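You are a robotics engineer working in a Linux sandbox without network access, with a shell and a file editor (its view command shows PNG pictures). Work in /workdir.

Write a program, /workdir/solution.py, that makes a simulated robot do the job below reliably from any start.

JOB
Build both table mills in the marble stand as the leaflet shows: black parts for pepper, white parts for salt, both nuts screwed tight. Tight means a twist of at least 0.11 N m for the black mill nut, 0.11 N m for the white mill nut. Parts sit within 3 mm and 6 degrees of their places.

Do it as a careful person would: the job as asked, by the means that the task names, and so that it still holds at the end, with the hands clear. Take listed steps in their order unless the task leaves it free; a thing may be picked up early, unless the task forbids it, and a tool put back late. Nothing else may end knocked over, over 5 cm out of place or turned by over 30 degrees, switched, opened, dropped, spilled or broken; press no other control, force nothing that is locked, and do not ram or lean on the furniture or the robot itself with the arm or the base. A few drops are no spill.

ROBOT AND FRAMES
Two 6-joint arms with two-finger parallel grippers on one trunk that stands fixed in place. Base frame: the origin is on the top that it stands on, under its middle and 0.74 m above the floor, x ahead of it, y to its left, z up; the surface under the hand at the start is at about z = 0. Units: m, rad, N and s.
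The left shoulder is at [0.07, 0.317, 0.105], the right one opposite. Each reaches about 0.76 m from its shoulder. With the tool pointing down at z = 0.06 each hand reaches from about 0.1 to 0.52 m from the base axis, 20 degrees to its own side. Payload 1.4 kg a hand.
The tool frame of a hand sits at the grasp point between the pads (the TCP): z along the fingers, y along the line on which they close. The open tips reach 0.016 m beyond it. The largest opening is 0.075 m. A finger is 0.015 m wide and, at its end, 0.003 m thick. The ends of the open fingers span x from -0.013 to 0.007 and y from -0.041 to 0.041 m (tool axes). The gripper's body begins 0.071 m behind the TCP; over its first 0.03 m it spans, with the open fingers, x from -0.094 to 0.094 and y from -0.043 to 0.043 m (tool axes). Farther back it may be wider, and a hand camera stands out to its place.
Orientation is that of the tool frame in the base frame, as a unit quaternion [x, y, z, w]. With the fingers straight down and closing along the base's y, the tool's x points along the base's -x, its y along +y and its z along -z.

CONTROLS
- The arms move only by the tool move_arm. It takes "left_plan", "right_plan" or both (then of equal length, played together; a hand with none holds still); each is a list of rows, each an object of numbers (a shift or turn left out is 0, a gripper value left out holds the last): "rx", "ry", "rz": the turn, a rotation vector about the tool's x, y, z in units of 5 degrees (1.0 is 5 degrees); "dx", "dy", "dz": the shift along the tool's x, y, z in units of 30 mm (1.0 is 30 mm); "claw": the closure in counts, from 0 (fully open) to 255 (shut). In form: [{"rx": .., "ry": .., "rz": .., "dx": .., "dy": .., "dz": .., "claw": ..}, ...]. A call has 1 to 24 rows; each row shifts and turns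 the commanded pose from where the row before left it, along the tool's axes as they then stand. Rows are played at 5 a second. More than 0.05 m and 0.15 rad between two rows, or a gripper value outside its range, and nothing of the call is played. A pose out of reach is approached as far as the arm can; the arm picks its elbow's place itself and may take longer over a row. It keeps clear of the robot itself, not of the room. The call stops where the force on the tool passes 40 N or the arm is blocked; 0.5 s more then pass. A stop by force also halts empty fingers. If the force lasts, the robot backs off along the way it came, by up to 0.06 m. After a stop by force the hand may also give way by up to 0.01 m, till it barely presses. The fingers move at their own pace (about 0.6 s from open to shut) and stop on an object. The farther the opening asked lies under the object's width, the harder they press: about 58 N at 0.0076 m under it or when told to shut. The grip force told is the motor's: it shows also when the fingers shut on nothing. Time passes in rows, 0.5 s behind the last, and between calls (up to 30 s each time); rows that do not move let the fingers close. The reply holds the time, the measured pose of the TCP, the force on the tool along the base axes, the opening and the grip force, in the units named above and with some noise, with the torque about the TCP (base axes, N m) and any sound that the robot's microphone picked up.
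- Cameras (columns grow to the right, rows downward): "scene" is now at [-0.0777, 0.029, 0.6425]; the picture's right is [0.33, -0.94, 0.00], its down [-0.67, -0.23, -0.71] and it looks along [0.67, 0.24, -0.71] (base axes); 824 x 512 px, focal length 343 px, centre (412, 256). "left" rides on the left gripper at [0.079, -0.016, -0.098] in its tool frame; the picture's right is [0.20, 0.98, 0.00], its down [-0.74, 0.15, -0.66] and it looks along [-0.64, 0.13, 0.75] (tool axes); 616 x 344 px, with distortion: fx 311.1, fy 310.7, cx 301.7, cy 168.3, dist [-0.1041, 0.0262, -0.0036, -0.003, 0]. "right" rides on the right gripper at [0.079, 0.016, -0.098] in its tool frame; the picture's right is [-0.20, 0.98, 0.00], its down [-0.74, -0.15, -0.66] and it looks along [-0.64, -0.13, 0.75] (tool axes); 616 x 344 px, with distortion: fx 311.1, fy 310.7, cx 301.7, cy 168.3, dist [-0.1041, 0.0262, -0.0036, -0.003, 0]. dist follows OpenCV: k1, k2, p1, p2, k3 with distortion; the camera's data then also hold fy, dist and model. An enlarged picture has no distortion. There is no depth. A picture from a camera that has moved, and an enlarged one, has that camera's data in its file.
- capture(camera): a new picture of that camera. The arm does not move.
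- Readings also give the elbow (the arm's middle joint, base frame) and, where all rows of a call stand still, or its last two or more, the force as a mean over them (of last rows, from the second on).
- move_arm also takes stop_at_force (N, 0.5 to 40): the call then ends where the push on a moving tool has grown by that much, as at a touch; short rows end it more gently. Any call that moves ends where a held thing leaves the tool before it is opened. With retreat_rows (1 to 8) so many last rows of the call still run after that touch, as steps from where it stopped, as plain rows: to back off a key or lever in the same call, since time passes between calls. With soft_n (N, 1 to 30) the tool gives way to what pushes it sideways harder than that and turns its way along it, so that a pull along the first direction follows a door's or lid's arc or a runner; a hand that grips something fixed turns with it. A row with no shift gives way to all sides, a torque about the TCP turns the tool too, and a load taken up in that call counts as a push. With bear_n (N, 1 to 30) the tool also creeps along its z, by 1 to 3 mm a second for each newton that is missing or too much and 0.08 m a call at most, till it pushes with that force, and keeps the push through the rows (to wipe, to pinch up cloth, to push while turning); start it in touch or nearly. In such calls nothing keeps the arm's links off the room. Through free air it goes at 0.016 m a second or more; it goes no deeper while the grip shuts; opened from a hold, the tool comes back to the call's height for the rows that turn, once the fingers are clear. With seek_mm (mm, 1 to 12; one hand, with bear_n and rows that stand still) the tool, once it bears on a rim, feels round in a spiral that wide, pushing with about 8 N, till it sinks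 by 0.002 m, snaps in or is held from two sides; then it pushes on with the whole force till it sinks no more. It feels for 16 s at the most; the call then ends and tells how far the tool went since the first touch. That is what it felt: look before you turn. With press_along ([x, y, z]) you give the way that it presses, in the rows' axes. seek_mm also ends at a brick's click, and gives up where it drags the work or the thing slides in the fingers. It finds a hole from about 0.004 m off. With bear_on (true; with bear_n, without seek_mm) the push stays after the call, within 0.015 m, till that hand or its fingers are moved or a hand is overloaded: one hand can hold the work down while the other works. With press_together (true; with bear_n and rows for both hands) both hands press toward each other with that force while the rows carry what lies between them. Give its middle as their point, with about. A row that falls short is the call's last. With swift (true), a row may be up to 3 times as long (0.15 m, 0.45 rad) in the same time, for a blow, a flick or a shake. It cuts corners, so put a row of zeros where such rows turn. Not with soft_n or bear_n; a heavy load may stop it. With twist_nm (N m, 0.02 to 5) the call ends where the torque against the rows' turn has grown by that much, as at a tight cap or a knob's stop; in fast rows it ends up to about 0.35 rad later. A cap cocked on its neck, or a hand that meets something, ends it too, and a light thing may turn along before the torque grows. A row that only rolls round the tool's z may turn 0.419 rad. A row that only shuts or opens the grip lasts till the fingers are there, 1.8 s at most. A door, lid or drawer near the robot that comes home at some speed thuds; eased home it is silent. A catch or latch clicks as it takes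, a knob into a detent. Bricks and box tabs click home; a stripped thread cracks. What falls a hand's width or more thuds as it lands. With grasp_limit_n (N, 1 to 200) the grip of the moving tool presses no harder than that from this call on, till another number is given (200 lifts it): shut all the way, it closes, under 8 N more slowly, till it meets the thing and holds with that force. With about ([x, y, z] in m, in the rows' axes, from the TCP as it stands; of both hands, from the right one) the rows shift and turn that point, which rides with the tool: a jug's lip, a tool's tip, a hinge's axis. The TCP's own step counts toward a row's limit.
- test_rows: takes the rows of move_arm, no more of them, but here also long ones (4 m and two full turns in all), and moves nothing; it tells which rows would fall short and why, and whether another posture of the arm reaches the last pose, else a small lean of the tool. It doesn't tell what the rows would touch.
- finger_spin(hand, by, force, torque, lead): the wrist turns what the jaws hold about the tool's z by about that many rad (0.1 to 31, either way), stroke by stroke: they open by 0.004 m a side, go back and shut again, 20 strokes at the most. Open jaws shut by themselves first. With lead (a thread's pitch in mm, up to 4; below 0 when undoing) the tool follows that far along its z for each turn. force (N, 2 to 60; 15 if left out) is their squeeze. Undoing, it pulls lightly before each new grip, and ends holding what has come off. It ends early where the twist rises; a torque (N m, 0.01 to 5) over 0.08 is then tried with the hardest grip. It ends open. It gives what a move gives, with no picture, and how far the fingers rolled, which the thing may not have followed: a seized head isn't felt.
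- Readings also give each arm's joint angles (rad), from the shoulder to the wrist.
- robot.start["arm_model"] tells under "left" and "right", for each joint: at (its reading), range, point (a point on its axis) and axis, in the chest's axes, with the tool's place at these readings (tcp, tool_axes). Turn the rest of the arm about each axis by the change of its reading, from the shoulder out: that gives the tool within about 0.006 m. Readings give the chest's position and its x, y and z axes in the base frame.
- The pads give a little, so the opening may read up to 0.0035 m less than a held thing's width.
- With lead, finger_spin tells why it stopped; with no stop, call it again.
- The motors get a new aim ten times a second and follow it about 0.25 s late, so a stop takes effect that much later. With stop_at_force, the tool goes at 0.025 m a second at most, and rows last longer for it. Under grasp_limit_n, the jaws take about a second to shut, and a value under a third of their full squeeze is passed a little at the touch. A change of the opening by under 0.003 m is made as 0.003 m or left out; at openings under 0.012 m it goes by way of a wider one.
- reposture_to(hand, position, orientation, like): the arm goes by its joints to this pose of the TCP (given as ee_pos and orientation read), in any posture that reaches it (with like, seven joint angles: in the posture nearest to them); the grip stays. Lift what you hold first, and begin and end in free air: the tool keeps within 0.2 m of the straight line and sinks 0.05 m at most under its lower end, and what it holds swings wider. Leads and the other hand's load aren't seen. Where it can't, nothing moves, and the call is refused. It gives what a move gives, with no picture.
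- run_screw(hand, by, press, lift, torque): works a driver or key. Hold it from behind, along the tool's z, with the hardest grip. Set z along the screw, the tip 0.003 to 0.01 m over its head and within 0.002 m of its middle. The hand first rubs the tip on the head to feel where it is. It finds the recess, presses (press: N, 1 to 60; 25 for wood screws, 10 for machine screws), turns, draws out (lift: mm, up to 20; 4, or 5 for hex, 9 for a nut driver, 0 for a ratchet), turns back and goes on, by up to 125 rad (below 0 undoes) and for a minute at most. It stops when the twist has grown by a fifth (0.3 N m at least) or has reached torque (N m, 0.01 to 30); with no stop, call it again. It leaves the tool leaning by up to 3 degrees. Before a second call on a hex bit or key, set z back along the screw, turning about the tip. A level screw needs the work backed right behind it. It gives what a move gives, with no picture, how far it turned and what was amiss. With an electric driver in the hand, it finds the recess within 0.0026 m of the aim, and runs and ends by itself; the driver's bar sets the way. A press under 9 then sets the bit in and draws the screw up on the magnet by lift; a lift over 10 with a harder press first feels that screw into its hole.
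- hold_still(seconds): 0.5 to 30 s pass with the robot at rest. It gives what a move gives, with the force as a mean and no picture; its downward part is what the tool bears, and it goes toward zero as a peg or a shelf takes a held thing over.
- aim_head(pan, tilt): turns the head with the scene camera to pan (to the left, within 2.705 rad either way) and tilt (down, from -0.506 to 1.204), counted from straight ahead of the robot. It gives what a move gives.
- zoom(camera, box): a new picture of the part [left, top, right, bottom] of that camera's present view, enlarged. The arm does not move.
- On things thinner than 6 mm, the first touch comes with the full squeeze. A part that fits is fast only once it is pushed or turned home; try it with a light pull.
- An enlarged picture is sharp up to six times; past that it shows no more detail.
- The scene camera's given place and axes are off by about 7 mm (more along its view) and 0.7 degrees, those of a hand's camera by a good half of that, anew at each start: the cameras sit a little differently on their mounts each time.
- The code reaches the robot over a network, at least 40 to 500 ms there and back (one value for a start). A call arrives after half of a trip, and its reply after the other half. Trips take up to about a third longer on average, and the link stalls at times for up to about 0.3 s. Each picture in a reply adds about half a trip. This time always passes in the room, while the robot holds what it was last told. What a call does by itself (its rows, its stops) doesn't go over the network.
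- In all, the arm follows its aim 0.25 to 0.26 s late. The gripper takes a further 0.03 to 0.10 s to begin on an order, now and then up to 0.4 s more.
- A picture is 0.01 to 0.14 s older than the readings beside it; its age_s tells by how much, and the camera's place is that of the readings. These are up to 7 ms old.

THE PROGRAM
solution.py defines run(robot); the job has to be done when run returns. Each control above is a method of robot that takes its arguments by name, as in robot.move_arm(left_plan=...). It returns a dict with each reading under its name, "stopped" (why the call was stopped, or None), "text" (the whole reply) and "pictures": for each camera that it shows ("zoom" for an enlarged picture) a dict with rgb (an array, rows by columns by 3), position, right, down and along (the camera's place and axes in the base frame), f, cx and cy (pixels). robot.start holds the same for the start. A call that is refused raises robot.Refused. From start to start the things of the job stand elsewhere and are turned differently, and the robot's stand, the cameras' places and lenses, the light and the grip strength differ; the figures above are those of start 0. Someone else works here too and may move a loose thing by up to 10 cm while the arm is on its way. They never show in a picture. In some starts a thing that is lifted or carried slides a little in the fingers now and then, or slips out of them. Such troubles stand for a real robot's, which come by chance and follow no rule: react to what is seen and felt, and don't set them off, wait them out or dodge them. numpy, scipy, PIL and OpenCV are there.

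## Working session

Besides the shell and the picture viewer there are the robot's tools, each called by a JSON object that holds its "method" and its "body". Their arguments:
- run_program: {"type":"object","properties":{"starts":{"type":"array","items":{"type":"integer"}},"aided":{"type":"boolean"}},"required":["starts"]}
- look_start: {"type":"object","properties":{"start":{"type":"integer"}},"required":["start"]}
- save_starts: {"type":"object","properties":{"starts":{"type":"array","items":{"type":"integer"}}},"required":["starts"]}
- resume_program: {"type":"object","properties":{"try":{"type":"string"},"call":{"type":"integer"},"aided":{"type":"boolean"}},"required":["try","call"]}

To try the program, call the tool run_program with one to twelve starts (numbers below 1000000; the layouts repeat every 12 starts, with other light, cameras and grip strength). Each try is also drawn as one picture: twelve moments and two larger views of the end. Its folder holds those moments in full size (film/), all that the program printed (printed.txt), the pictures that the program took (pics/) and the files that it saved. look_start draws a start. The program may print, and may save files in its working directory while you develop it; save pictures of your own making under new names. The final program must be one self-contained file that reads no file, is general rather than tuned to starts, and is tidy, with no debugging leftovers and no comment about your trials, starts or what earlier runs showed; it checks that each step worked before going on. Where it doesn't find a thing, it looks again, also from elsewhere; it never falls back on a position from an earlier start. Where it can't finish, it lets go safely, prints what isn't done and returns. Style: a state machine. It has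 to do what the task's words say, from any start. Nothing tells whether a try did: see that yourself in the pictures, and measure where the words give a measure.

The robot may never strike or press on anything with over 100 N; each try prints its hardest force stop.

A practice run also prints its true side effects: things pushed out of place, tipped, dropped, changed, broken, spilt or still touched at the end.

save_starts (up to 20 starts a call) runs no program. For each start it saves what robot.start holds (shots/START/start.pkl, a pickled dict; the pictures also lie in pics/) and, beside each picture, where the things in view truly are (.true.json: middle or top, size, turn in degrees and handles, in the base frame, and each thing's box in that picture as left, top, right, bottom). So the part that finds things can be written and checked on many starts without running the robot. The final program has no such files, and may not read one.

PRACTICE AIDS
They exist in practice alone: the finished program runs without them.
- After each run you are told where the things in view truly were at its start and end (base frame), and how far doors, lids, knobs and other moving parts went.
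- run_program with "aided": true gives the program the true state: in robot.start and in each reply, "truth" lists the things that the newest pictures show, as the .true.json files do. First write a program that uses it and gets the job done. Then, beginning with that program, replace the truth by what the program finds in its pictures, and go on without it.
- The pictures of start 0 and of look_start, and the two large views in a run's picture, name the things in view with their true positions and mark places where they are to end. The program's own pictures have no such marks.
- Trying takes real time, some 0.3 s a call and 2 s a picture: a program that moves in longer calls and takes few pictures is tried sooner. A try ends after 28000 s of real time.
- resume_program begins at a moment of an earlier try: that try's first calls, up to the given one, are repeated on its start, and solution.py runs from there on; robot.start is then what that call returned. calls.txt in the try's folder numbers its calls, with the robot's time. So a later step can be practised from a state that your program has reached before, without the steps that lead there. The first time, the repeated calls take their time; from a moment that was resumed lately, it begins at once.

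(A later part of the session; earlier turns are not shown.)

```bash
cd /workdir/dev && cat p3_arm.py p4_world.py
```

```text
# ---------------------------------------------------------------------------------- the robot

TIPS = vec(-0.002, 0.0, 0.016)      # the point between the fingertips, in the tool's frame
WIDEST = 0.075


def pointing(yaw, lean):
    """Tool axes that point down and lean by `lean` toward the bearing `yaw`; takes arrays too."""
    yaw, lean = np.broadcast_arrays(yaw, lean)
    turns = Rotation.from_euler("yz", np.c_[-lean.ravel(), yaw.ravel()]).as_matrix()
    return (turns * vec(-1, 1, -1)).reshape(yaw.shape + (3, 3))


def tips_at(point, R):
    return Pose(point - R @ TIPS, R)


class Chain:
    """An arm's kinematics, for arrays of postures: azimuth, shoulder, elbow, pitch, yaw and roll."""

    UPPER, FORE, FORE_BEND, WRIST = 0.264, 0.2522, 0.2402, 0.074
    TOOL = vec(0.044, 0.0, 0.1663)
    LOW = vec(-2.5, -1.536, 0.25, -1.536, -1.536, -2.06)
    HIGH = vec(2.5, 2.06, 3.054, 1.536, 1.536, 2.06)

    def __init__(self, side):
        self.side, self.base = side, vec(0.06, 0.3 * side, 0.0)

    def links(self, q):
        """The tool's place and axes, the joints' places and the direction of the yaw joint."""
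        q = np.moveaxis(np.asarray(q), -1, 0)[..., None]
        ahead = np.cos(q[0]) * vec(1, 0, 0) + np.sin(q[0]) * vec(0, 1, 0)

        def tilted(angle):
            return ahead * np.sin(angle) + UP * np.cos(angle)

        shoulder = self.base + 0.02 * ahead + 0.105 * UP
        elbow = shoulder + self.UPPER * tilted(q[1])
        knuckle = elbow + self.FORE * tilted(q[1] + q[2] - self.FORE_BEND)
        link, pin = tilted(q[1] + q[2] + q[3]), tilted(q[1] + q[2] + q[3] - np.pi / 2)
        wrist = knuckle + self.WRIST * link
        z = link * np.cos(q[4]) + np.cross(UP, ahead) * np.sin(q[4])
        x = -pin * np.cos(q[5]) - np.cross(z, pin) * np.sin(q[5])
        R = np.stack([x, np.cross(z, x), z], axis=-1)
        return wrist + R @ self.TOOL, R, (shoulder, elbow, knuckle, wrist), pin

    def solve(self, p, R):
        """The postures for these tool poses, and how far (rad) each lies inside the arm's limits."""
        wrist = p - R @ self.TOOL - self.base
        azimuth, out = bearing(wrist), norm(wrist[..., :2])
        ahead = unit(wrist * vec(1, 1, 0))
        x, z = R[..., 0], R[..., 2]
        tilt = np.arctan2(np.sum(z * ahead, axis=-1), z[..., 2]) % (2 * np.pi)
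        yaw = np.arcsin(np.clip(np.sum(z * np.cross(UP, ahead), axis=-1), -1, 1))
        pin = UP * np.sin(tilt)[..., None] - ahead * np.cos(tilt)[..., None]
        roll = np.arctan2(-np.sum(x * np.cross(z, pin), axis=-1), -np.sum(x * pin, axis=-1))
        u, v = out - 0.02 - self.WRIST * np.sin(tilt), wrist[..., 2] - 0.105 - self.WRIST * np.cos(tilt)
        bend = np.arccos(np.clip((u * u + v * v - self.UPPER ** 2 - self.FORE ** 2) / (2 * self.UPPER * self.FORE), -1, 1))
        shoulder = np.arctan2(u, v) - np.arctan2(self.FORE * np.sin(bend), self.UPPER + self.FORE * np.cos(bend))
        elbow = bend + self.FORE_BEND
        q = np.stack([azimuth, shoulder, elbow, tilt - shoulder - elbow, yaw, roll], axis=-1)
        return q, np.minimum(np.minimum(q - self.LOW, self.HIGH - q).min(axis=-1), 4 * (out - 0.05))

    def hand_balls(self, opening):
        """Balls (x, y, z, radius) in the tool's frame that fill the hand; the first 16 are the fingers' ends."""
        finger = [(0, 2, 12, 5), (2, 4, 1, 7), (-12, 3, 0, 8), (0, 7, -15, 10), (-18, 6, -15, 10), (-33, 4, -17, 8),
                  (-4, 13, -35, 15), (-28, 11, -35, 14), (-52, 8, -38, 12), (-4, 15, -55, 17), (-30, 14, -55, 17),
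                  (-56, 10, -55, 16), (-81, 6, -57, 14)]
        balls = [(x, side * (opening / MM / 2 + y), z, r) for x, y, z, r in finger for side in (-1, 1)]
        balls += [(x, y, -72, 18) for x in (-80, -55, -30, -4) for y in (-30, 0, 30)]
        balls += [(-44, 0, z, 31) for z in (-100, -130, -160)]
        balls += [(28, 0, -90, 15), (55, -8 * self.side, -95, 15), (86, -18 * self.side, -106, 22)]
        return np.array(balls) * MM

    def balls(self, q, carried):
        """Centres and radii of balls that fill the arm: those `carried` in the tool's frame, then the links'."""
        p, R, (shoulder, elbow, knuckle, wrist), pin = self.links(q)
        links = [(wrist + 0.04 * pin, 0.037), (wrist + 0.072 * pin, 0.037), (knuckle, 0.048), (elbow, 0.055)]
        links += [(elbow + (knuckle - elbow) * t, 0.048) for t in (0.25, 0.5, 0.75)]
        links += [(shoulder + (elbow - shoulder) * t, 0.042) for t in (0.75, 0.5, 0.25)] + [(shoulder, 0.055)]
        centres = np.concatenate([p[..., None, :] + carried[:, :3] @ np.swapaxes(R, -1, -2),
                                  np.stack([centre for centre, _ in links], axis=-2)], axis=-2)
        return centres, np.r_[carried[:, 3], [radius for _, radius in links]]


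class Link:
    """The calls to the robot, and its latest readings."""

    def __init__(self, robot):
        self.robot, self.readings = robot, dict(robot.start)

    def call(self, control, **arguments):
        try:
            reply = getattr(self.robot, control)(**arguments)
        except self.robot.Refused as refusal:
            raise Trouble(f"{control} was refused: {refusal}") from None
        self.readings.update(reply)
        return reply


class Camera:
    """Takes enlarged pictures of chosen spots."""

    def __init__(self, link, name):
        self.link, self.name = link, name
        self.whole = View(link.call("capture", camera=name)["pictures"][name])

    def enlarge(self, pixel, times):
        half = self.whole.size / (2 * np.clip(times, 1.0, 6.0))
        middle = np.clip(pixel, half, self.whole.size - half)
        box = [float(v) for v in (*(middle - half), *(middle + half))]
        return View(self.link.call("zoom", camera=self.name, box=box)["pictures"]["zoom"])

    def nominal(self, points):
        return points

    def look(self, points, border):
        """A picture that holds these points and `border` (m) around them."""
        points = self.nominal(np.atleast_2d(points))
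        pixels = self.whole.project(points)
        pad = border * self.whole.f / max(self.whole.depth(points).min(), 0.03)
        low, high = pixels.min(axis=0) - pad, pixels.max(axis=0) + pad
        return self.enlarge((low + high) / 2, (self.whole.size / (high - low)).min())


class HeadCamera(Camera):
    """Looks down on the whole table; the plates under the arms show how far off its given place is."""

    def __init__(self, link):
        link.call("aim_head", pan=0.15, tilt=1.0)
        super().__init__(link, "scene")
        self.error = Pose(np.zeros(3))
        view = self.look(PLATES.corners, 0.03)
        fit = Fit(view, PLATES, self.error, 0.015, vec(0.03, 0.012, 0.025), pivot=view.eye[2]).run(6)
        if fit.score > 0.5:
            self.error = fit.pose

    def nominal(self, points):
        return self.error.point(points)

    def enlarge(self, pixel, times):
        view = super().enlarge(pixel, times)
        view.eye, view.axes = self.error.local(view.eye), view.axes @ self.error.R
        return view


class HandCamera(Camera):
    """Its pictures are placed by the arm's readings and by `shift`, its measured offset on the mount."""

    def __init__(self, arm):
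        super().__init__(arm.link, arm.name)
        self.arm, self.first_pose, self.shift, self.trust = arm, arm.pose, np.zeros(3), 0.6
        self.place = arm.pose.local(self.whole.eye)
        self.sight = unit(self.whole.axes[2] - 0.2 * self.whole.axes[1]) @ arm.pose.R

    def nominal(self, points):
        return self.first_pose.point(self.arm.pose.local(points) - self.shift)

    def frames(self, local):
        """Whether points, given in the tool's frame, show in the picture beyond the fingers."""
        pixels = self.whole.project(self.first_pose.point(local))
        return self.whole.holds(pixels, 30) & (pixels[..., 1] < 0.6 * self.whole.size[1])

    def enlarge(self, pixel, times):
        view = super().enlarge(pixel, times)
        view.eye = view.eye + self.arm.pose.R @ self.shift
        return view

    def true_up(self):
        """Measures the camera's offset by where it sees its own fingertips; the clearest measurement holds."""
        pose = self.arm.pose
        fit = Fit(self.look(pose.point(vec(0, 0, -0.005)), 0.045), fingertips(self.arm.opening), pose, 0.005, 0.005).run(2)
        if fit.score > self.trust:
            self.trust, self.shift = fit.score, self.shift - pose.local(fit.pose.p)


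class Arm:
    """Moves one arm through poses that are given as the readings give them."""

    STEP, TURN = 0.035, 0.13

    def __init__(self, link, name, side):
        self.link, self.name, self.chain = link, name, Chain(side)
        self.camera = HandCamera(self)
        self.load = None        # the Thing in the fingers
        self.grip = None        # its pose in the tool's frame

    def reading(self, what):
        return np.array(self.link.readings[f"{self.name}_{what}"], float)

    @property
    def pose(self):
        return Pose(self.reading("ee_pos"), Rotation.from_quat(self.reading("orientation")).as_matrix())

    @property
    def opening(self):
        return float(self.reading("gripper_width"))

    @property
    def posture(self):
        return self.chain.solve(self.pose.p, self.pose.R)[0]

    def body(self, shrink=1.0):
        """The arm as it stands, as a (shape, pose) pair."""
        centres, radii = self.chain.balls(self.posture, self.chain.hand_balls(self.opening))
        return Balls(centres, radii * shrink), Pose(np.zeros(3))

    def fingers(self):
        """The fingers as they stand, as (shape, pose) pairs."""
        pose = self.pose
        return [(block, pose * Pose((0, side * self.opening / 2, 0))) for side in (-1, 1) for block in FINGERS[side]]

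    @staticmethod
    def rows(poses):
        rows = []
        for a, b in zip(poses, poses[1:]):
            step = np.r_[a.local(b.p) / 0.03, rotvec_of(a.R.T @ b.R) / np.radians(5)]
            rows.append(dict(zip(("dx", "dy", "dz", "rx", "ry", "rz"), map(float, step))))
        return rows

    @staticmethod
    def claw_row(opening):
        return {"claw": float(np.clip(255 * (1 - opening / WIDEST), 0, 255))}

    def play(self, rows, **options):
        """Plays rows. Tells whether a stop that was asked for ended them; any other stop is a Trouble."""
        options = {name: value for name, value in options.items() if value is not None}
        for first in range(0, len(rows), 24):
            stopped = self.link.call("move_arm", **{f"{self.name}_plan": rows[first:first + 24]}, **options)["stopped"]
            if stopped and "asked" not in stopped:
                raise Trouble(f"the {self.name} arm {stopped.split(';')[0]}")
            if stopped:
                return True
        return False

    def line(self, start, goal, step, turn):
        swing = rotvec_of(goal.R @ start.R.T)
        count = int(max(norm(goal.p - start.p) / step, norm(swing) / turn)) + 1
        return [Pose(start.p + (goal.p - start.p) * t, rot(swing * t) @ start.R) for t in np.linspace(0, 1, count + 1)]

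    def slide(self, goal, step=0.015, **options):
        """Moves in a straight line; tells whether a touch stopped it."""
        return self.play(self.rows(self.line(self.pose, goal, step, 0.1)), **options)

    def settle(self, goal, tolerance=1.0 * MM):
        """Moves in a straight line, and again for what the soft joints left over."""
        for _ in range(3):
            self.slide(goal)
            if norm(self.pose.p - goal.p) < tolerance:
                break
        if norm(self.pose.p - goal.p) > 0.008:
            raise Trouble(f"the {self.name} arm fell short of its goal")

    def sweep(self, postures):
        """Moves evenly from posture to posture, slowly at the ends."""
        poses = [Pose(*self.chain.links(postures[0])[:2])]
        for a, b in zip(postures, postures[1:]):
            p, R = self.chain.links(np.linspace(a, b, 200))[:2]
            turns = Rotation.from_matrix(R[1:] @ np.swapaxes(R[:-1], 1, 2)).magnitude()
            effort = np.r_[0, np.cumsum(np.maximum(norm(np.diff(p, axis=0)) / self.STEP, turns / self.TURN))]
            marks = np.linspace(0, effort[-1], int(effort[-1]) + 2)
            marks = np.sort(np.r_[marks[1:], 0.3 * marks[1], marks[-1] - 0.3 * marks[1]])
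            for t in np.interp(marks, effort, np.linspace(0, 1, 200)):
                poses.append(Pose(*self.chain.links(a + (b - a) * t)[:2]))
        self.play(self.rows(poses))

    def open(self, opening):
        if abs(opening - self.opening) > 0.003:
            self.play([self.claw_row(opening)])

    @staticmethod
    def centred(grip, shape):
        """A part's pose in the tool's frame, drawn to the middle between the fingers."""
        held = grip.on_axis(np.clip(grip.local(TIPS)[2], 0, shape.height))
        return grip.turned(turn_onto(grip.axis, grip.axis * vec(1, 0, 1)), held).shifted(vec(0, -held[1], 0))

    def take(self, thing, pose, force):
        """Shuts the fingers on a part that was seen at this pose."""
        grip = self.centred(self.pose.inverse() * pose, thing.shape)
        self.play([self.claw_row(0.0)], grasp_limit_n=force)
        self.load, self.grip = thing, grip
        if not self.holding():
            self.let_go()
            raise Trouble(f"the {self.name} hand got no hold of the {thing}")

    def find_load(self, view, screens=()):
        """Fits the held part, which may have slid or turned between the fingers but cannot have moved through them."""
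        shape, across = self.load.shape, self.pose.R[:, 1]
        guess = self.pose * self.centred(self.grip, shape)
        near, wide = (Fit(view, shape, guess, lopsided(across, 0.0008, slide), lopsided(across, turn, 0.015), self.fingers() + list(screens))
                      for slide, turn in ((0.0015, 0.03), (0.005, 0.15)))
        fit = wide if near.run().score < 0.7 and wide.run().evidence > near.evidence + 0.1 else near
        if fit.score > 0.42:
            self.grip = self.pose.inverse() * fit.pose
            return fit
        return None

    def review_grip(self):
        return self.find_load(self.camera.look((self.pose * self.grip).point(self.load.shape.corners), 0.008))

    def holding(self):
        return self.load is not None and -0.0085 < self.opening - 2 * self.load.shape.radius < 0.003

    def check_load(self):
        if self.load and not self.holding():
            raise Trouble(f"the {self.name} hand has lost its hold of the {self.load}")

    def let_go(self):
        self.open(self.load.opening)
        self.load = None

# ---------------------------------------------------------------------------------- the world

ORIGIN = Pose(np.zeros(3))
COLOURS = ("black", "white")
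STEPS = ("jar", "spring", "ring", "cone", "crown", "nut")       # the leaflet's order
STEEL = ("spring", "crown")                                     # these fit either mill


class Thing:
    """A part of a mill; its pose has its origin in the middle of the part's underside."""

    def __init__(self, kind, colour, pose, score=1.0):
        self.kind, self.colour, self.pose, self.score = kind, "steel" if kind in STEEL else colour, pose, score
        self.shape, self.tries = SHAPES[kind], 0
        self.opening = min(2 * self.shape.radius + 0.02, WIDEST)

    def __str__(self):
        return f"{self.colour} {self.kind}"

    @property
    def middle(self):
        return self.pose.on_axis(self.shape.height / 2)

    @property
    def upright(self):
        return self.pose.axis[2] > 0.7

    @property
    def lying(self):
        return abs(self.pose.axis[2]) <= 0.7

    @property
    def rest_height(self):
        """How high its middle is over what it rests on."""
        return self.shape.radius if self.lying else self.shape.height / 2

    def hidden(self, screens, eye):
        points = self.pose.point(self.shape.corners[::4])
        return np.any([shape.hides(pose, points, eye) for shape, pose in screens if pose is not self.pose], axis=0).mean() > 0.3

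    def among(self, things):
        return any(self.kind == other.kind and norm(self.middle - other.middle) < 0.02 + self.shape.radius for other in things)


class Mill:
    """One mill as far as it is built."""

    def __init__(self, colour):
        self.colour, self.well = colour, None
        self.checked, self.tight = True, False  # whether its last part was seen to sit right; whether its nut is tight
        self.parts, self.shapes = [], []        # with each part, the shape of all up to it

    def __str__(self):
        return "pepper mill" if self.colour == "black" else "salt mill"

    @property
    def shape(self):
        return self.shapes[-1]

    def add(self, kind):
        self.shapes.append(self.shape.topped(SHAPES[kind], SEATS[kind]) if self.parts else SHAPES[kind])
        self.parts.append(kind)
        self.checked = False

    def remove(self):
        del self.parts[-1], self.shapes[-1]
        self.checked = True

    def needs(self):
        """The (kind, colour) of the parts that are still to come, in their order."""
        return [(kind, "steel" if kind in STEEL else self.colour) for kind in STEPS[len(self.parts):]]


class World:
    """What is known of the table, as (shape, pose) pairs and Things."""

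    BODY = [(Block.slab(72, 200, 12), Pose((0.06, y, 0))) for y in (-0.3, 0.3)] + [
        (drum(42, 140), Pose((0.065, y, 0))) for y in (-0.3, 0.3)] + [(drum(54, 30), Pose((0.01, 0, 0)))]
    MAST = (drum(38, 700), ORIGIN)

    def __init__(self):
        self.room, self.clutter, self.loose = [], [], []
        self.stand = self.board = None
        self.mills = [Mill(colour) for colour in COLOURS]

    def furniture(self, without=()):
        solids = self.BODY + self.room + [(STAND, self.stand)] * bool(self.stand and STAND not in without)
        return solids + [(mill.shape, Pose(mill.well)) for mill in self.mills if mill.parts and mill not in without]

    def pegs(self):
        return [(PEG, self.board * Pose(peg)) for peg in PEGS] if self.board else []

    def solids(self, without=()):
        solids = self.furniture(without) + self.clutter + self.pegs() + [self.MAST]
        solids += [(BOARD, self.board)] * bool(self.board and BOARD not in without)
        return solids + [(thing.shape, thing.pose) for thing in self.loose if thing not in without]

    def replace(self, old, new):
        """Notes a part that a hand has seen or put down, as resting squarely on what is under it."""
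        axis = unit(new.pose.axis * (vec(1, 1, 0) if new.lying else UP))
        axis = axis * (-1 if new.shape.reversible and axis[2] < 0 else 1)
        middle = at_height(new.middle, self.floor(new.middle) + new.rest_height)
        new.pose = Pose.along(middle - axis * new.shape.height / 2, axis)
        new.tries = old.tries if old else 0
        self.loose = [thing for thing in self.loose if thing is not old] + [new]

    def floor(self, point):
        """The height of what a part would stand on here."""
        slabs = [(shape, pose) for shape, pose in ((STAND, self.stand), (BOARD, self.board)) if pose]
        return max((shape.height for shape, pose in slabs if shape.gap(pose, at_height(point, 0.004)) < 0), default=0.0)

    @staticmethod
    def within_reach(points):
        return (np.hypot(points[..., 0] - 0.06, np.abs(points[..., 1]) - 0.3) < 0.68) & (points[..., 0] > -0.03) & (norm(points[..., :2]) > 0.085)

    def wanted(self):
        """The (kind, colour) of each part that is not built in yet."""
        return [part for mill in self.mills for part in mill.needs()]


def less(wanted, things):
    """What remains of a list of (kind, colour) when these things are taken from it."""
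    rest = list(wanted)
    for thing in things:
        if (thing.kind, thing.colour) in rest:
            rest.remove((thing.kind, thing.colour))
    return rest


def clearance(solids, centres, radii, most=0.04):
    """The least gap between any of the balls and any solid, up to `most`; balls lie along the last axis."""
    points = centres.reshape(-1, 3)
    radii = np.broadcast_to(radii, centres.shape[:-1]).ravel()
    gaps = np.full(len(points), most)
    for shape, pose in solids:
        corners = pose.point(shape.corners)
        low, high = corners.min(axis=0) - most, corners.max(axis=0) + most
        near = np.arange(len(points))
        for k in (2, 1, 0):
            near = near[(points[near, k] + radii[near] > low[k]) & (points[near, k] - radii[near] < high[k])]
        if len(near):
            gaps[near] = np.minimum(gaps[near], shape.gap(pose, points[near]) - radii[near])
    return gaps.reshape(centres.shape[:-1]).min(axis=-1)
```

```bash
cd /workdir/dev && cat p5_survey.py p6_plan.py
```

```text
# ---------------------------------------------------------------------------------- the survey

class TopView(View):
    """A camera's whole view, laid flat on the table in cells of 1 mm, and what in it is not wood."""

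    FAR, LEFT, ROWS, COLUMNS = 0.85, 0.85, 950, 1560

    def __init__(self, camera, tiles):
        size = camera.whole.size
        views = [camera.enlarge((vec(i, j) + 0.5) * size / tiles, tiles) for i in range(tiles) for j in range(tiles)]
        eye = views[0].eye
        super().__init__(dict(rgb=np.zeros((self.ROWS, self.COLUMNS, 3)), position=eye, f=eye[2] / MM,
                              right=(0, -1, 0), down=(-1, 0, 0), along=-UP,
                              cx=(self.LEFT - eye[1]) / MM, cy=(self.FAR - eye[0]) / MM))
        self.x, self.y = self.FAR - (np.arange(self.ROWS) + 0.5) * MM, self.LEFT - (np.arange(self.COLUMNS) + 0.5) * MM
        self.seen = np.zeros((self.ROWS, self.COLUMNS), bool)
        cells = np.stack(np.broadcast_arrays(self.x[:, None], self.y, 0.0), axis=-1).astype(np.float32)
        for view in views:
            pixels = view.project(cells).astype(np.float32)
            inside = view.holds(pixels, -1.5)
            self.rgb[inside] = cv2.remap(view.rgb, pixels, None, cv2.INTER_LINEAR, borderMode=cv2.BORDER_REPLICATE)[inside]
            self.seen |= inside
        self.tell_from_wood()

    def tell_from_wood(self):
        smooth = cv2.GaussianBlur(self.rgb, (0, 0), 0.9) + 1.0
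        few = smooth[::4, ::4][self.seen[::4, ::4] & (self.x[::4, None] < 0.6) & (np.abs(self.y[::4]) < 0.6)]
        warmth = few[:, 0] / few[:, 2]
        warm = few[(warmth > np.percentile(warmth, 55)) & (norm(few) > np.median(norm(few)))]
        self.wood = unit(np.median(unit(warm), axis=0)).astype(np.float32)
        light = smooth @ self.wood
        tint = norm(smooth - light[..., None] * self.wood) / np.maximum(light, 0.3 * np.median(norm(warm)))
        woody = ((tint < 0.04) & self.seen & (light > 0.3 * np.median(norm(warm))))[::4, ::4].astype(np.float32) + 1e-4
        around = cv2.GaussianBlur(light[::4, ::4] * woody, (0, 0), 6) / cv2.GaussianBlur(woody, (0, 0), 6)
        self.light = light / cv2.resize(around, light.shape[::-1])
        self.green = smooth[..., 1] / smooth[..., 0] / (self.wood[1] / self.wood[0])
        self.red = self.seen & (self.green < 0.6) & (self.light > 0.3)
        self.foreign = self.seen * np.maximum(np.clip((tint - 0.035) / 0.07, 0, 1), np.clip((0.58 - self.light) / 0.2, 0, 1))

    def shade(self, points):
        return self.sample(self.rgb, self.project(points)).mean() + 1.0

    def shadow(self, solids, grow=0):
        """The cells that these solids cover."""
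        mask = np.zeros(self.seen.shape, np.uint8)
        for shape, pose in solids:
            for corners in pose.point(shape.hulls):
                corners[:, 2] = np.minimum(corners[:, 2], self.eye[2] - 0.03)
                cv2.fillConvexPoly(mask, cv2.convexHull(np.round(self.project(corners)).astype(np.int32)), 1)
        return cv2.dilate(mask, disc(grow)) > 0

    def blobs(self, image, sigma):
        """How much each cell is the middle of a bright round spot of about this size."""
        shrink = max(1, int(sigma / 3))
        small = cv2.GaussianBlur(image.astype(np.float32), (0, 0), sigma)[::shrink, ::shrink]
        xx, yy, xy = (cv2.Sobel(small, cv2.CV_32F, *order) / 4 for order in ((2, 0), (0, 2), (1, 1)))
        roundness = -(xx + yy) / 2 - np.hypot((xx - yy) / 2, xy)
        spread = np.float32([[1 / shrink, 0, 0], [0, 1 / shrink, 0]])
        return cv2.warpAffine(roundness, spread, image.shape[::-1], flags=cv2.INTER_LINEAR | cv2.WARP_INVERSE_MAP) * (sigma / shrink) ** 2

    def patches(self, mask, least):
        """The outlines, as points on the table, of the mask's patches of at least this many cells."""
        outlines = cv2.findContours(mask.astype(np.uint8), cv2.RETR_EXTERNAL, cv2.CHAIN_APPROX_NONE)[0]
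        return [self.on_plane(outline[:, 0].astype(float)) for outline in outlines if cv2.contourArea(outline) >= least]


def disc(radius):
    return cv2.getStructuringElement(cv2.MORPH_ELLIPSE, (2 * radius + 1,) * 2)


def opened(mask, kernel):
    return cv2.morphologyEx(mask.astype(np.uint8), cv2.MORPH_OPEN, kernel) > 0


def prism(outline, height):
    return Block([(x / MM, y / MM, z) for x, y, *_ in outline for z in (0, height / MM)]), ORIGIN


def find_room(top):
    """The wall on the left, the wall ahead and the leaflets that lean before it."""
    x = np.arange(0.15, 0.6, 0.004)
    ys, slopes = np.arange(0.38, 0.84, MM), np.linspace(-0.04, 0.04, 9)
    lines = np.stack(np.broadcast_arrays(x, ys[:, None, None] + slopes[:, None] * (x - 0.35), 0.0), axis=-1)
    light = np.log(cv2.GaussianBlur(top.rgb.sum(axis=2), (0, 0), 1.5) + 10)
    inner, outer = (top.project(lines + (0, side * 0.004, 0)) for side in (-1, 1))
    step = np.median((top.sample(light, inner) - top.sample(light, outer)) * top.sample(np.float32(top.seen), outer), axis=-1).max(axis=1)
    left = ys[np.argmax(step)] if step.max() > 0.1 else top.LEFT
    between = (top.y < left - 0.05) & (top.y > -0.4)
    walled = (top.foreign[:, between] > 0.4).mean(axis=1) > 0.9
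    ahead = top.x[walled & (top.x > 0.4)].min(initial=top.FAR)
    room = [prism([(x, y) for x in (-0.4, 1.2) for y in (left, 1.4)], 1.0),
            prism([(x, y) for x in (ahead - 0.02, 1.4) for y in (-1.4, 1.4)], 1.0)]
    paper = (top.foreign > 0.4) & (top.x[:, None] < ahead) & (top.x[:, None] > 0.3) & (top.y < left)
    paper = opened(cv2.morphologyEx(paper.astype(np.uint8), cv2.MORPH_CLOSE, disc(2)), np.ones((140, 75), np.uint8))
    for outline in top.patches(paper, 0):
        if outline[:, 0].max() > ahead - 0.01:
            room.append(leaflet_on(outline))
    return room


def leaflet_on(outline):
    """A leaning leaflet whose foot is the longest straight stretch on the near side of this outline."""
    near = outline[outline[:, 0] < outline[:, 0].max() - 0.1]
    feet = [(np.round((near[:, 0] - slope * near[:, 1]) / 0.004), slope) for slope in np.linspace(-0.15, 0.15, 31)]
    rank, slope = max(feet, key=lambda foot: np.unique(foot[0], return_counts=True)[1].max())
    values, counts = np.unique(rank, return_counts=True)
    foot = values[np.argmax(counts)] * 0.004
    ys = near[np.abs(near[:, 0] - slope * near[:, 1] - foot) < 0.012, 1]
    ends = (ys.min() - (0.3 if ys.min() < -0.5 else 0.0), ys.max())
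    corners = [(foot + slope * y + back, y, z) for y in ends for back, z in ((0, 0), (0.15, 0.265), (0.2, 0.265), (0.2, 0))]
    return Block(np.array(corners) / MM), ORIGIN


def find_stand(top, world, arms):
    """Finds the marble stand, and which of its wells has the white label."""
    marble = opened((top.green > 1.2) & (top.light > 0.35) & top.seen & ~top.shadow(world.BODY + world.room + arms), disc(4))
    guesses = [world.stand] if world.stand else []
    for outline in top.patches(cv2.morphologyEx(marble.astype(np.uint8), cv2.MORPH_CLOSE, disc(8)), 5000):
        middle, sides, angle = cv2.minAreaRect(np.float32(outline[:, :2]))
        middle = at_height(top.on_plane(top.project(at_height(middle, 0)), 0.8 * STAND.height), 0)
        guesses += [Pose(middle, rot(UP * np.radians(angle + 90 * (sides[0] < sides[1]) + turn))) for turn in (0, 180)]
    letters, bare = (np.stack(grid(np.linspace(-0.024, 0.024, 48), ys, [0.0]), axis=1)
                     for ys in (np.linspace(-0.005, 0.005, 10), np.linspace(0.010, 0.013, 3)))
    built = [mill for mill in world.mills if mill.parts]
    found = []
    for guess in guesses:
        mills = [(mill.shape, Pose(guess.point(world.stand.local(mill.well)))) for mill in built]
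        fit = Fit(top, STAND, guess, vec(0.008, 0.008, 0.0003), vec(0.002, 0.002, 0.06), mills + arms).run()
        ink = [np.log(top.shade(fit.pose.point(label + letters)) / top.shade(fit.pose.point(label + bare))) for label in LABELS]
        if guess.R[:, 0] @ world.stand.R[:, 0] > 0 if built else min(ink) < -0.05 and max(ink) > 0.1:
            found.append((fit.score, fit.pose, ink))
    score, pose, ink = max(found, key=lambda entry: entry[0], default=(0.0, None, None))
    if score < 0.5:
        raise Trouble("the marble stand and its labels are not in sight")
    wells = [world.stand.local(mill.well) for mill in world.mills] if built else [WELLS[i] for i in np.argsort(ink)]
    world.stand = Pose(at_height(pose.p, 0), rot(UP * bearing(pose.R[:, 0])))
    for mill, well in zip(world.mills, wells):
        mill.well = world.stand.point(well)


def find_board(top, camera, hidden):
    """The pose of the wooden parts board, known by its row of pegs; None if there is none."""
    spots = np.clip(top.blobs(np.clip(1 - top.light, 0, 0.5), 2.5), 0, 0.08) * ~hidden
    spots = cv2.dilate(spots, disc(2))[::2, ::2]
    rows = []
    for angle in np.arange(0, np.pi, 0.035):
        shifts = [top.project(level(angle) * peg[0] + UP * 0.014) - top.project(UP * 0.014) for peg in PEGS]
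        total = sum(np.roll(spots, np.round(-shift[::-1] / 2).astype(int), axis=(0, 1)) for shift in shifts)
        rows.append((total.max(), angle, np.unravel_index(total.argmax(), total.shape)))
    for _, angle, (row, column) in sorted(rows, reverse=True)[:3]:
        guess = Pose(at_height(top.on_plane(vec(column, row) * 2, 0.014), 0), rot(UP * angle))
        view = camera.look(guess.point(BOARD.corners), 0.02)
        fit = Fit(view, BOARD, guess, vec(0.004, 0.004, 0.001), vec(0.003, 0.003, 0.04)).run()
        if fit.score > 0.5:
            return fit.pose
    return None


def colour_of(fit):
    return "white" if fit.paleness() > 1.1 else "black"


def stances(kind, lying):
    """The axes that a part may have on the table, each with the height of the part's middle."""
    shape = SHAPES[kind]
    either_way = shape.reversible
    if lying:
        return [(level(angle), shape.radius) for angle in np.arange(0, np.pi * (2 - either_way), np.pi / 6)]
    return [(axis, shape.height / 2) for axis in ([UP] if either_way or kind == "jar" else [UP, -UP])]


class Spot:
    """A round patch in a top view that may be a part."""

    KINDS = {19: ("jar", "crown"), 9: ("ring", "cone", "nut"), 4: ("spring",)}      # by the patch's size in cells

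    def __init__(self, top, cell, size, floor, promise):
        self.top, self.cell, self.size, self.floor, self.promise = top, cell, size, floor, promise
        self.index, self.view, self.best = (int(cell[1]), int(cell[0])), None, None

    def guesses(self, kind, lying):
        shape = SHAPES[kind]
        marks = {"jar": (0.092, 0.045), "crown": (0.05, 0.025)}.get(kind, (0.6 * shape.height,))
        for (axis, height), mark in itertools.product(stances(kind, lying), marks):
            point = self.top.on_plane(self.cell, self.floor + height + axis[2] * (mark - shape.height / 2))
            yield Pose.along(point - axis * mark, axis)

    def try_out(self, camera, kinds, lying, screens, slack):
        """Fits these kinds of part here, and keeps the best."""
        reach = {4: 0.025, 9: 0.04, 19: 0.1}[self.size]
        for kind in set(kinds) & set(self.KINDS[self.size]):
            self.view = self.view or camera.look(self.top.on_plane(self.cell, self.floor + 0.5 * reach), reach)
            for guess in self.guesses(kind, lying):
                tilt = vec(0.05, 0.05, 0.2) if lying else slack
                spread = lopsided(guess.p - self.view.eye, 0.001 + 0.2 * slack, 0.002 + 0.0006 * self.size)
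                fit = Fit(self.view, SHAPES[kind], guess, spread, tilt, screens)
                thing = self.judge(kind, fit.run(1 if lying else 2))
                if self.best is None or thing.score > self.best.score:
                    self.best = thing

    def judge(self, kind, fit):
        """Weighs a fit by its edges and by whether the part's body differs from the wood."""
        fill = self.top.sample(self.top.foreign, self.top.project(fit.skin())).mean() / (0.25 if kind in STEEL else 0.55)
        thing = Thing(kind, colour_of(fit), fit.pose, fit.score * min(1.0, fill) * min(1.0, fit.share / 0.6))
        axis = unit(fit.pose.axis * (vec(1, 1, 0) if thing.lying else UP))
        middle = self.top.on_plane(self.top.project(thing.middle), self.floor + thing.rest_height)
        thing.pose = Pose.along(middle - axis * thing.shape.height / 2, axis)
        thing.score -= 0.0 if thing.upright else 0.05
        return thing


class Survey:
    """Finds the loose parts in a camera's top view. `slack` (rad) tells how truly that camera is placed."""

    SURE, LIKELY = 0.72, 0.57

    def __init__(self, camera, top, world, screens, slack, credible):
        self.camera, self.top, self.world, self.slack, self.credible = camera, top, world, slack, credible
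        self.screens = world.furniture() + screens
        self.hidden = top.shadow(self.screens) | ~top.seen
        self.other_job = ((ndimage.distance_transform_edt(~opened(top.red, disc(4))) < 10)
                          | (ndimage.distance_transform_edt(~opened(top.red, disc(25))) < 110)) & top.red.any()
        self.things, self.known = [], []

    def free(self):
        known = [(thing.shape, thing.pose) for thing in self.things] + self.world.pegs()
        return ~(self.hidden | self.top.shadow(known, 2))

    def covers(self, points):
        """Whether a small part at each of these points would have shown in full."""
        unseen = cv2.dilate(np.uint8(~self.free()), disc(18))
        return self.top.sample(np.float32(unseen), self.top.project(points)) < 0.5

    def spots(self, size):
        """The round patches of this size that have wood around them and that nothing explains yet."""
        top, free = self.top, self.free()
        odd = top.foreign * free
        crowd = np.float32(top.foreign > 0.3) * (0.5 + 0.5 * np.float32(free))
        roundness = top.blobs(odd, size)
        peaks = (roundness == cv2.dilate(roundness, np.ones((3 * size,) * 2))) & (roundness > (0.05 if size < 9 else 0.11))
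        around, spots = np.array(circle(0, 0, 0, 1))[:, :2], []
        for row, column in zip(*np.nonzero(peaks & free & ~self.other_job)):
            cell = vec(column, row)
            filled = np.mean([top.sample(odd, cell + around * size * reach) for reach in (0.4, 0.8, 1.2)])
            alone = 1 - np.mean(top.sample(crowd, cell + around * (2.3 * size + 6)))
            if filled > 0.5 and alone > (0.7 if size < 9 else 0.4) and self.world.within_reach(top.on_plane(cell)):
                spots.append(Spot(top, cell, size, self.world.floor(top.on_plane(cell, 0.015)), alone + filled))
        return sorted(spots, key=lambda spot: -spot.promise)[:16]

    def run(self, wanted):
        """Looks for the `wanted` parts: standing ones first, from large to small, then lying ones."""
        doubtful = []
        for size, kinds in Spot.KINDS.items():
            for spot in self.spots(size):
                if any(kind in kinds for kind, _ in less(wanted, self.things)) and self.free()[spot.index]:
                    spot.try_out(self.camera, kinds, False, self.screens, self.slack)
                    if spot.best.among(self.known) or not self.credible(spot.best):
                        continue
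                    if spot.best.score > self.SURE:
                        self.things.append(spot.best)
                    else:
                        doubtful.append(spot)
        lacking = [kind for kind, _ in less(wanted, self.things)]
        for spot in doubtful:
            if self.free()[spot.index]:
                spot.try_out(self.camera, lacking, True, self.screens, self.slack)
        for spot in sorted(doubtful, key=lambda spot: -spot.best.score - 0.3 * spot.promise):
            needed = (spot.best.kind, spot.best.colour) in less(wanted, self.things)
            if needed and spot.best.score > self.LIKELY and self.free()[spot.index] and self.credible(spot.best):
                self.things.append(spot.best)
        return self.things

    def clutter(self, known):
        """Blocks that enclose whatever else is on the table; what is broad may also be tall."""
        rest = opened((self.top.foreign > 0.5) & self.free() & ~self.top.shadow(self.screens + [(thing.shape, thing.pose) for thing in known], 12), disc(5))
        broad = opened(rest, disc(36))
        return [prism(outline[::3], height) for mask, height in ((rest, 0.035), (broad, 0.21))
                for outline in self.top.patches(mask, 150) if self.world.within_reach(outline).any()]

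# ---------------------------------------------------------------------------------- planning

PARK = vec(0.0, -0.5, 1.1, 0.97, 0.0, 0.0)      # out of the head camera's sight of the table
TURNS = np.arange(-np.pi, np.pi, np.pi / 18)


def filling(shape):
    """Small balls (x, y, z, radius) just under a part's skin."""
    return np.array([(*point, 3) for r, low, high in shape.drums
                     for z in np.linspace(low + 3, high - 3, int((high - low) / 25) + 2)
                     for point in circle(0, 0, z, r - 3)[:40:5 if r > 7 else 40]]) * MM


class Planner:
    """Judges an arm's postures against solids, and finds ways among them."""

    MARGIN = 0.012

    def __init__(self, arm, solids, opening, chance):
        self.arm, self.chain, self.solids, self.chance = arm, arm.chain, solids, chance
        self.carried = self.chain.hand_balls(opening)
        self.carried[:, 3] += np.minimum(0.06 * norm(self.carried[:, :3] - TIPS), 0.01)
        if arm.load:
            load = filling(arm.load.shape)
            self.carried = np.vstack([self.carried, np.c_[arm.grip.point(load[:, :3]), load[:, 3]]])

    def room(self, q):
        """For each posture, the least gap to a solid or to the arm itself, and the lowest point's height."""
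        centres, radii = self.chain.balls(q, self.carried)
        hand, upper = slice(0, len(self.carried) + 2, 3), slice(-5, None)
        own = norm(centres[..., hand, None, :] - centres[..., None, upper, :]) - radii[hand, None] - radii[upper]
        gaps = np.minimum(clearance(self.solids, centres[..., :-2, :], radii[:-2]), own.min(axis=(-1, -2)))
        return gaps, (centres[..., 2] - radii).min(axis=-1)

    def judge(self, p, R, floor=0.0):
        """Takes rows of tool poses. Gives their postures and, by row, the least slack and room."""
        q, slack = self.chain.solve(p, np.broadcast_to(R, p.shape + (3,)))
        slack = slack.min(axis=1)
        room = np.full(len(p), -1.0)
        if (slack > 0.04).any():
            gaps, lowest = self.room(q[slack > 0.04])
            room[slack > 0.04] = np.where(lowest.min(axis=1) > floor - 0.004, gaps.min(axis=1), -1.0)
        return q, slack, room

    @staticmethod
    def discomfort(slack, room):
        return 3 * np.maximum(0.25 - slack, 0) + 80 * np.maximum(0.012 - room, 0) + 300 * np.maximum(0.002 - room, 0)

    def hiding(self, postures, points, eye):
        """For each posture, the share of these points that the arm hides from the eye."""
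        centres, radii = self.chain.balls(postures, self.carried)
        return np.array([Balls.cover(row, radii, points, eye).mean() for row in centres])

    def near(self, q):
        """Postures above and behind this one."""
        p, R = self.chain.links(q)[:2]
        shifts = np.array([way * length for way in (UP, -R[:, 2]) for length in (0.03, 0.07, 0.12)])
        moved, slack = self.chain.solve(p + shifts, np.broadcast_to(R, (len(shifts), 3, 3)))
        raised = [q + vec(0, -back, fold, 0, 0, 0) for back in (0.2, 0.45, 0.8) for fold in (0.0, 0.6 * back)]
        return list(moved[slack > 0]) + raised + [vec(q[0], -0.3, 1.3, 1.2, 0, 0)]

    def passable(self, a, b, ends, margin):
        """Whether the even move from a to b keeps the margin; near the `ends` of the way, less will do."""
        count = int(max(norm(self.chain.links(a)[0] - self.chain.links(b)[0]) / 0.01, np.abs(b - a).max() / 0.03)) + 2
        q = np.linspace(a, b, count)
        p, _, (*_, wrist), _ = self.chain.links(q)
        out = np.sum((wrist - self.chain.base)[:, :2] * np.c_[np.cos(q[:, 0]), np.sin(q[:, 0])], axis=1)
        needed = np.min([gap - 0.002 + 0.25 * norm(p - place) for place, gap in ends], axis=0)
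        return out.min() > 0.04 and np.all(np.minimum(*self.room(q)) > np.minimum(needed, margin))

    def route(self, goal):
        """The shortest free way from the arm's posture to this one, over a growing set of stops."""
        stops = [self.arm.posture, goal]
        ends = [(self.chain.links(q)[0], min(gaps[0] for gaps in self.room(q[None]))) for q in stops]
        stops += [np.clip(q, Chain.LOW + 0.05, Chain.HIGH - 0.05) for end in stops for q in self.near(end)]
        for margin in self.MARGIN * vec(1.5, 1.0, 0.7, 0.4):
            q = np.array(stops)
            q = q[(np.minimum(*self.room(q)) > margin / 2) | (np.arange(len(q)) < 2)]
            p = self.chain.links(q)[0]
            lengths, free = cdist(p, p) + 0.1 * cdist(q, q) + 0.03, set()
            while (before := shortest_path(lengths, indices=1, return_predecessors=True)[1])[0] >= 0:
                way = [0]
                while way[-1] != 1:
                    way.append(before[way[-1]])
                for i, j in zip(way, way[1:]):
                    if (i, j) not in free and not self.passable(q[i], q[j], ends, margin):
                        lengths[i, j] = lengths[j, i] = 0.0
                        break
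                    free.add((i, j))
                else:
                    return q[way]
            more = q[self.chance.integers(len(q), size=16)] + self.chance.normal(0, 0.25, (16, 6))
            stops += list(np.clip(more, Chain.LOW + 0.05, Chain.HIGH - 0.05))
        raise Trouble(f"there is no free way for the {self.arm.name} arm")

    def vantage(self, points, screens, leans, partner):
        """A posture from which the hand's camera sees these points well, across and clear of the sight of an eye at `partner`."""
        camera = self.arm.camera
        yaw, lean, distance = grid(TURNS + self.chance.uniform(0, 0.17), leans, (0.21, 0.25, 0.3, 0.36, 0.44))
        R = pointing(yaw, lean)
        sight = R @ camera.sight
        eyes = points.mean(axis=0) - distance[:, None] * sight
        q, slack, room = self.judge((eyes - R @ camera.place)[:, None], R[:, None], floor=0.03)
        good = (room > 0.02) & (slack > 0.1)
        if not good.any():
            return None
        q, across = q[good, 0], unit((points.mean(axis=0) - partner) * vec(1, 1, 0))
        hidden = [np.any([shape.hides(pose, eyes[good], point) for shape, pose in screens], axis=0) for point in points]
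        cost = 4 * np.mean(hidden, axis=0) + 3 * self.hiding(q, points, partner) + 2 * (sight[good] @ across) ** 2
        cost += 2.5 * distance[good] + 10 * (0.04 - room[good]) + np.maximum(0.3 - slack[good], 0)
        return q[np.argmin(cost)]


class Crew:
    """The arms and the head camera, with what they know of the table."""

    def __init__(self, robot):
        self.link = Link(robot)
        self.left, self.right = self.arms = Arm(self.link, "left", 1), Arm(self.link, "right", -1)
        self.world, self.head, self.chance = World(), None, np.random.default_rng(0)

    def planner(self, arm, opening=None, without=()):
        other = self.right if arm is self.left else self.left
        return Planner(arm, self.world.solids(without) + [other.body()], opening or arm.opening, self.chance)

    def travel(self, arm, posture):
        arm.sweep(self.planner(arm).route(posture))
        goal = Pose(*arm.chain.links(posture)[:2])
        if norm(arm.pose.p - goal.p) > 0.03:
            raise Trouble(f"the {arm.name} arm did not get to where it was sent")
        arm.check_load()

    def park(self, arm):
        if np.abs(arm.posture - PARK).max() > 0.15:
            self.travel(arm, PARK)

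    def wake(self):
        """Raises both hands straight off the table, parks them and trues all cameras."""
        for arm in self.arms:
            tips, yaw = arm.pose.point(TIPS), arm.posture[0]
            arm.slide(tips_at(tips + 0.03 * UP, pointing(yaw, 0.15)))
            arm.slide(tips_at(at_height(tips, 0.22) - 0.02 * level(yaw), pointing(yaw, 0.55)))
            arm.camera.true_up()
            arm.sweep([arm.posture, PARK])
            arm.camera.true_up()
        self.head = HeadCamera(self.link)
```

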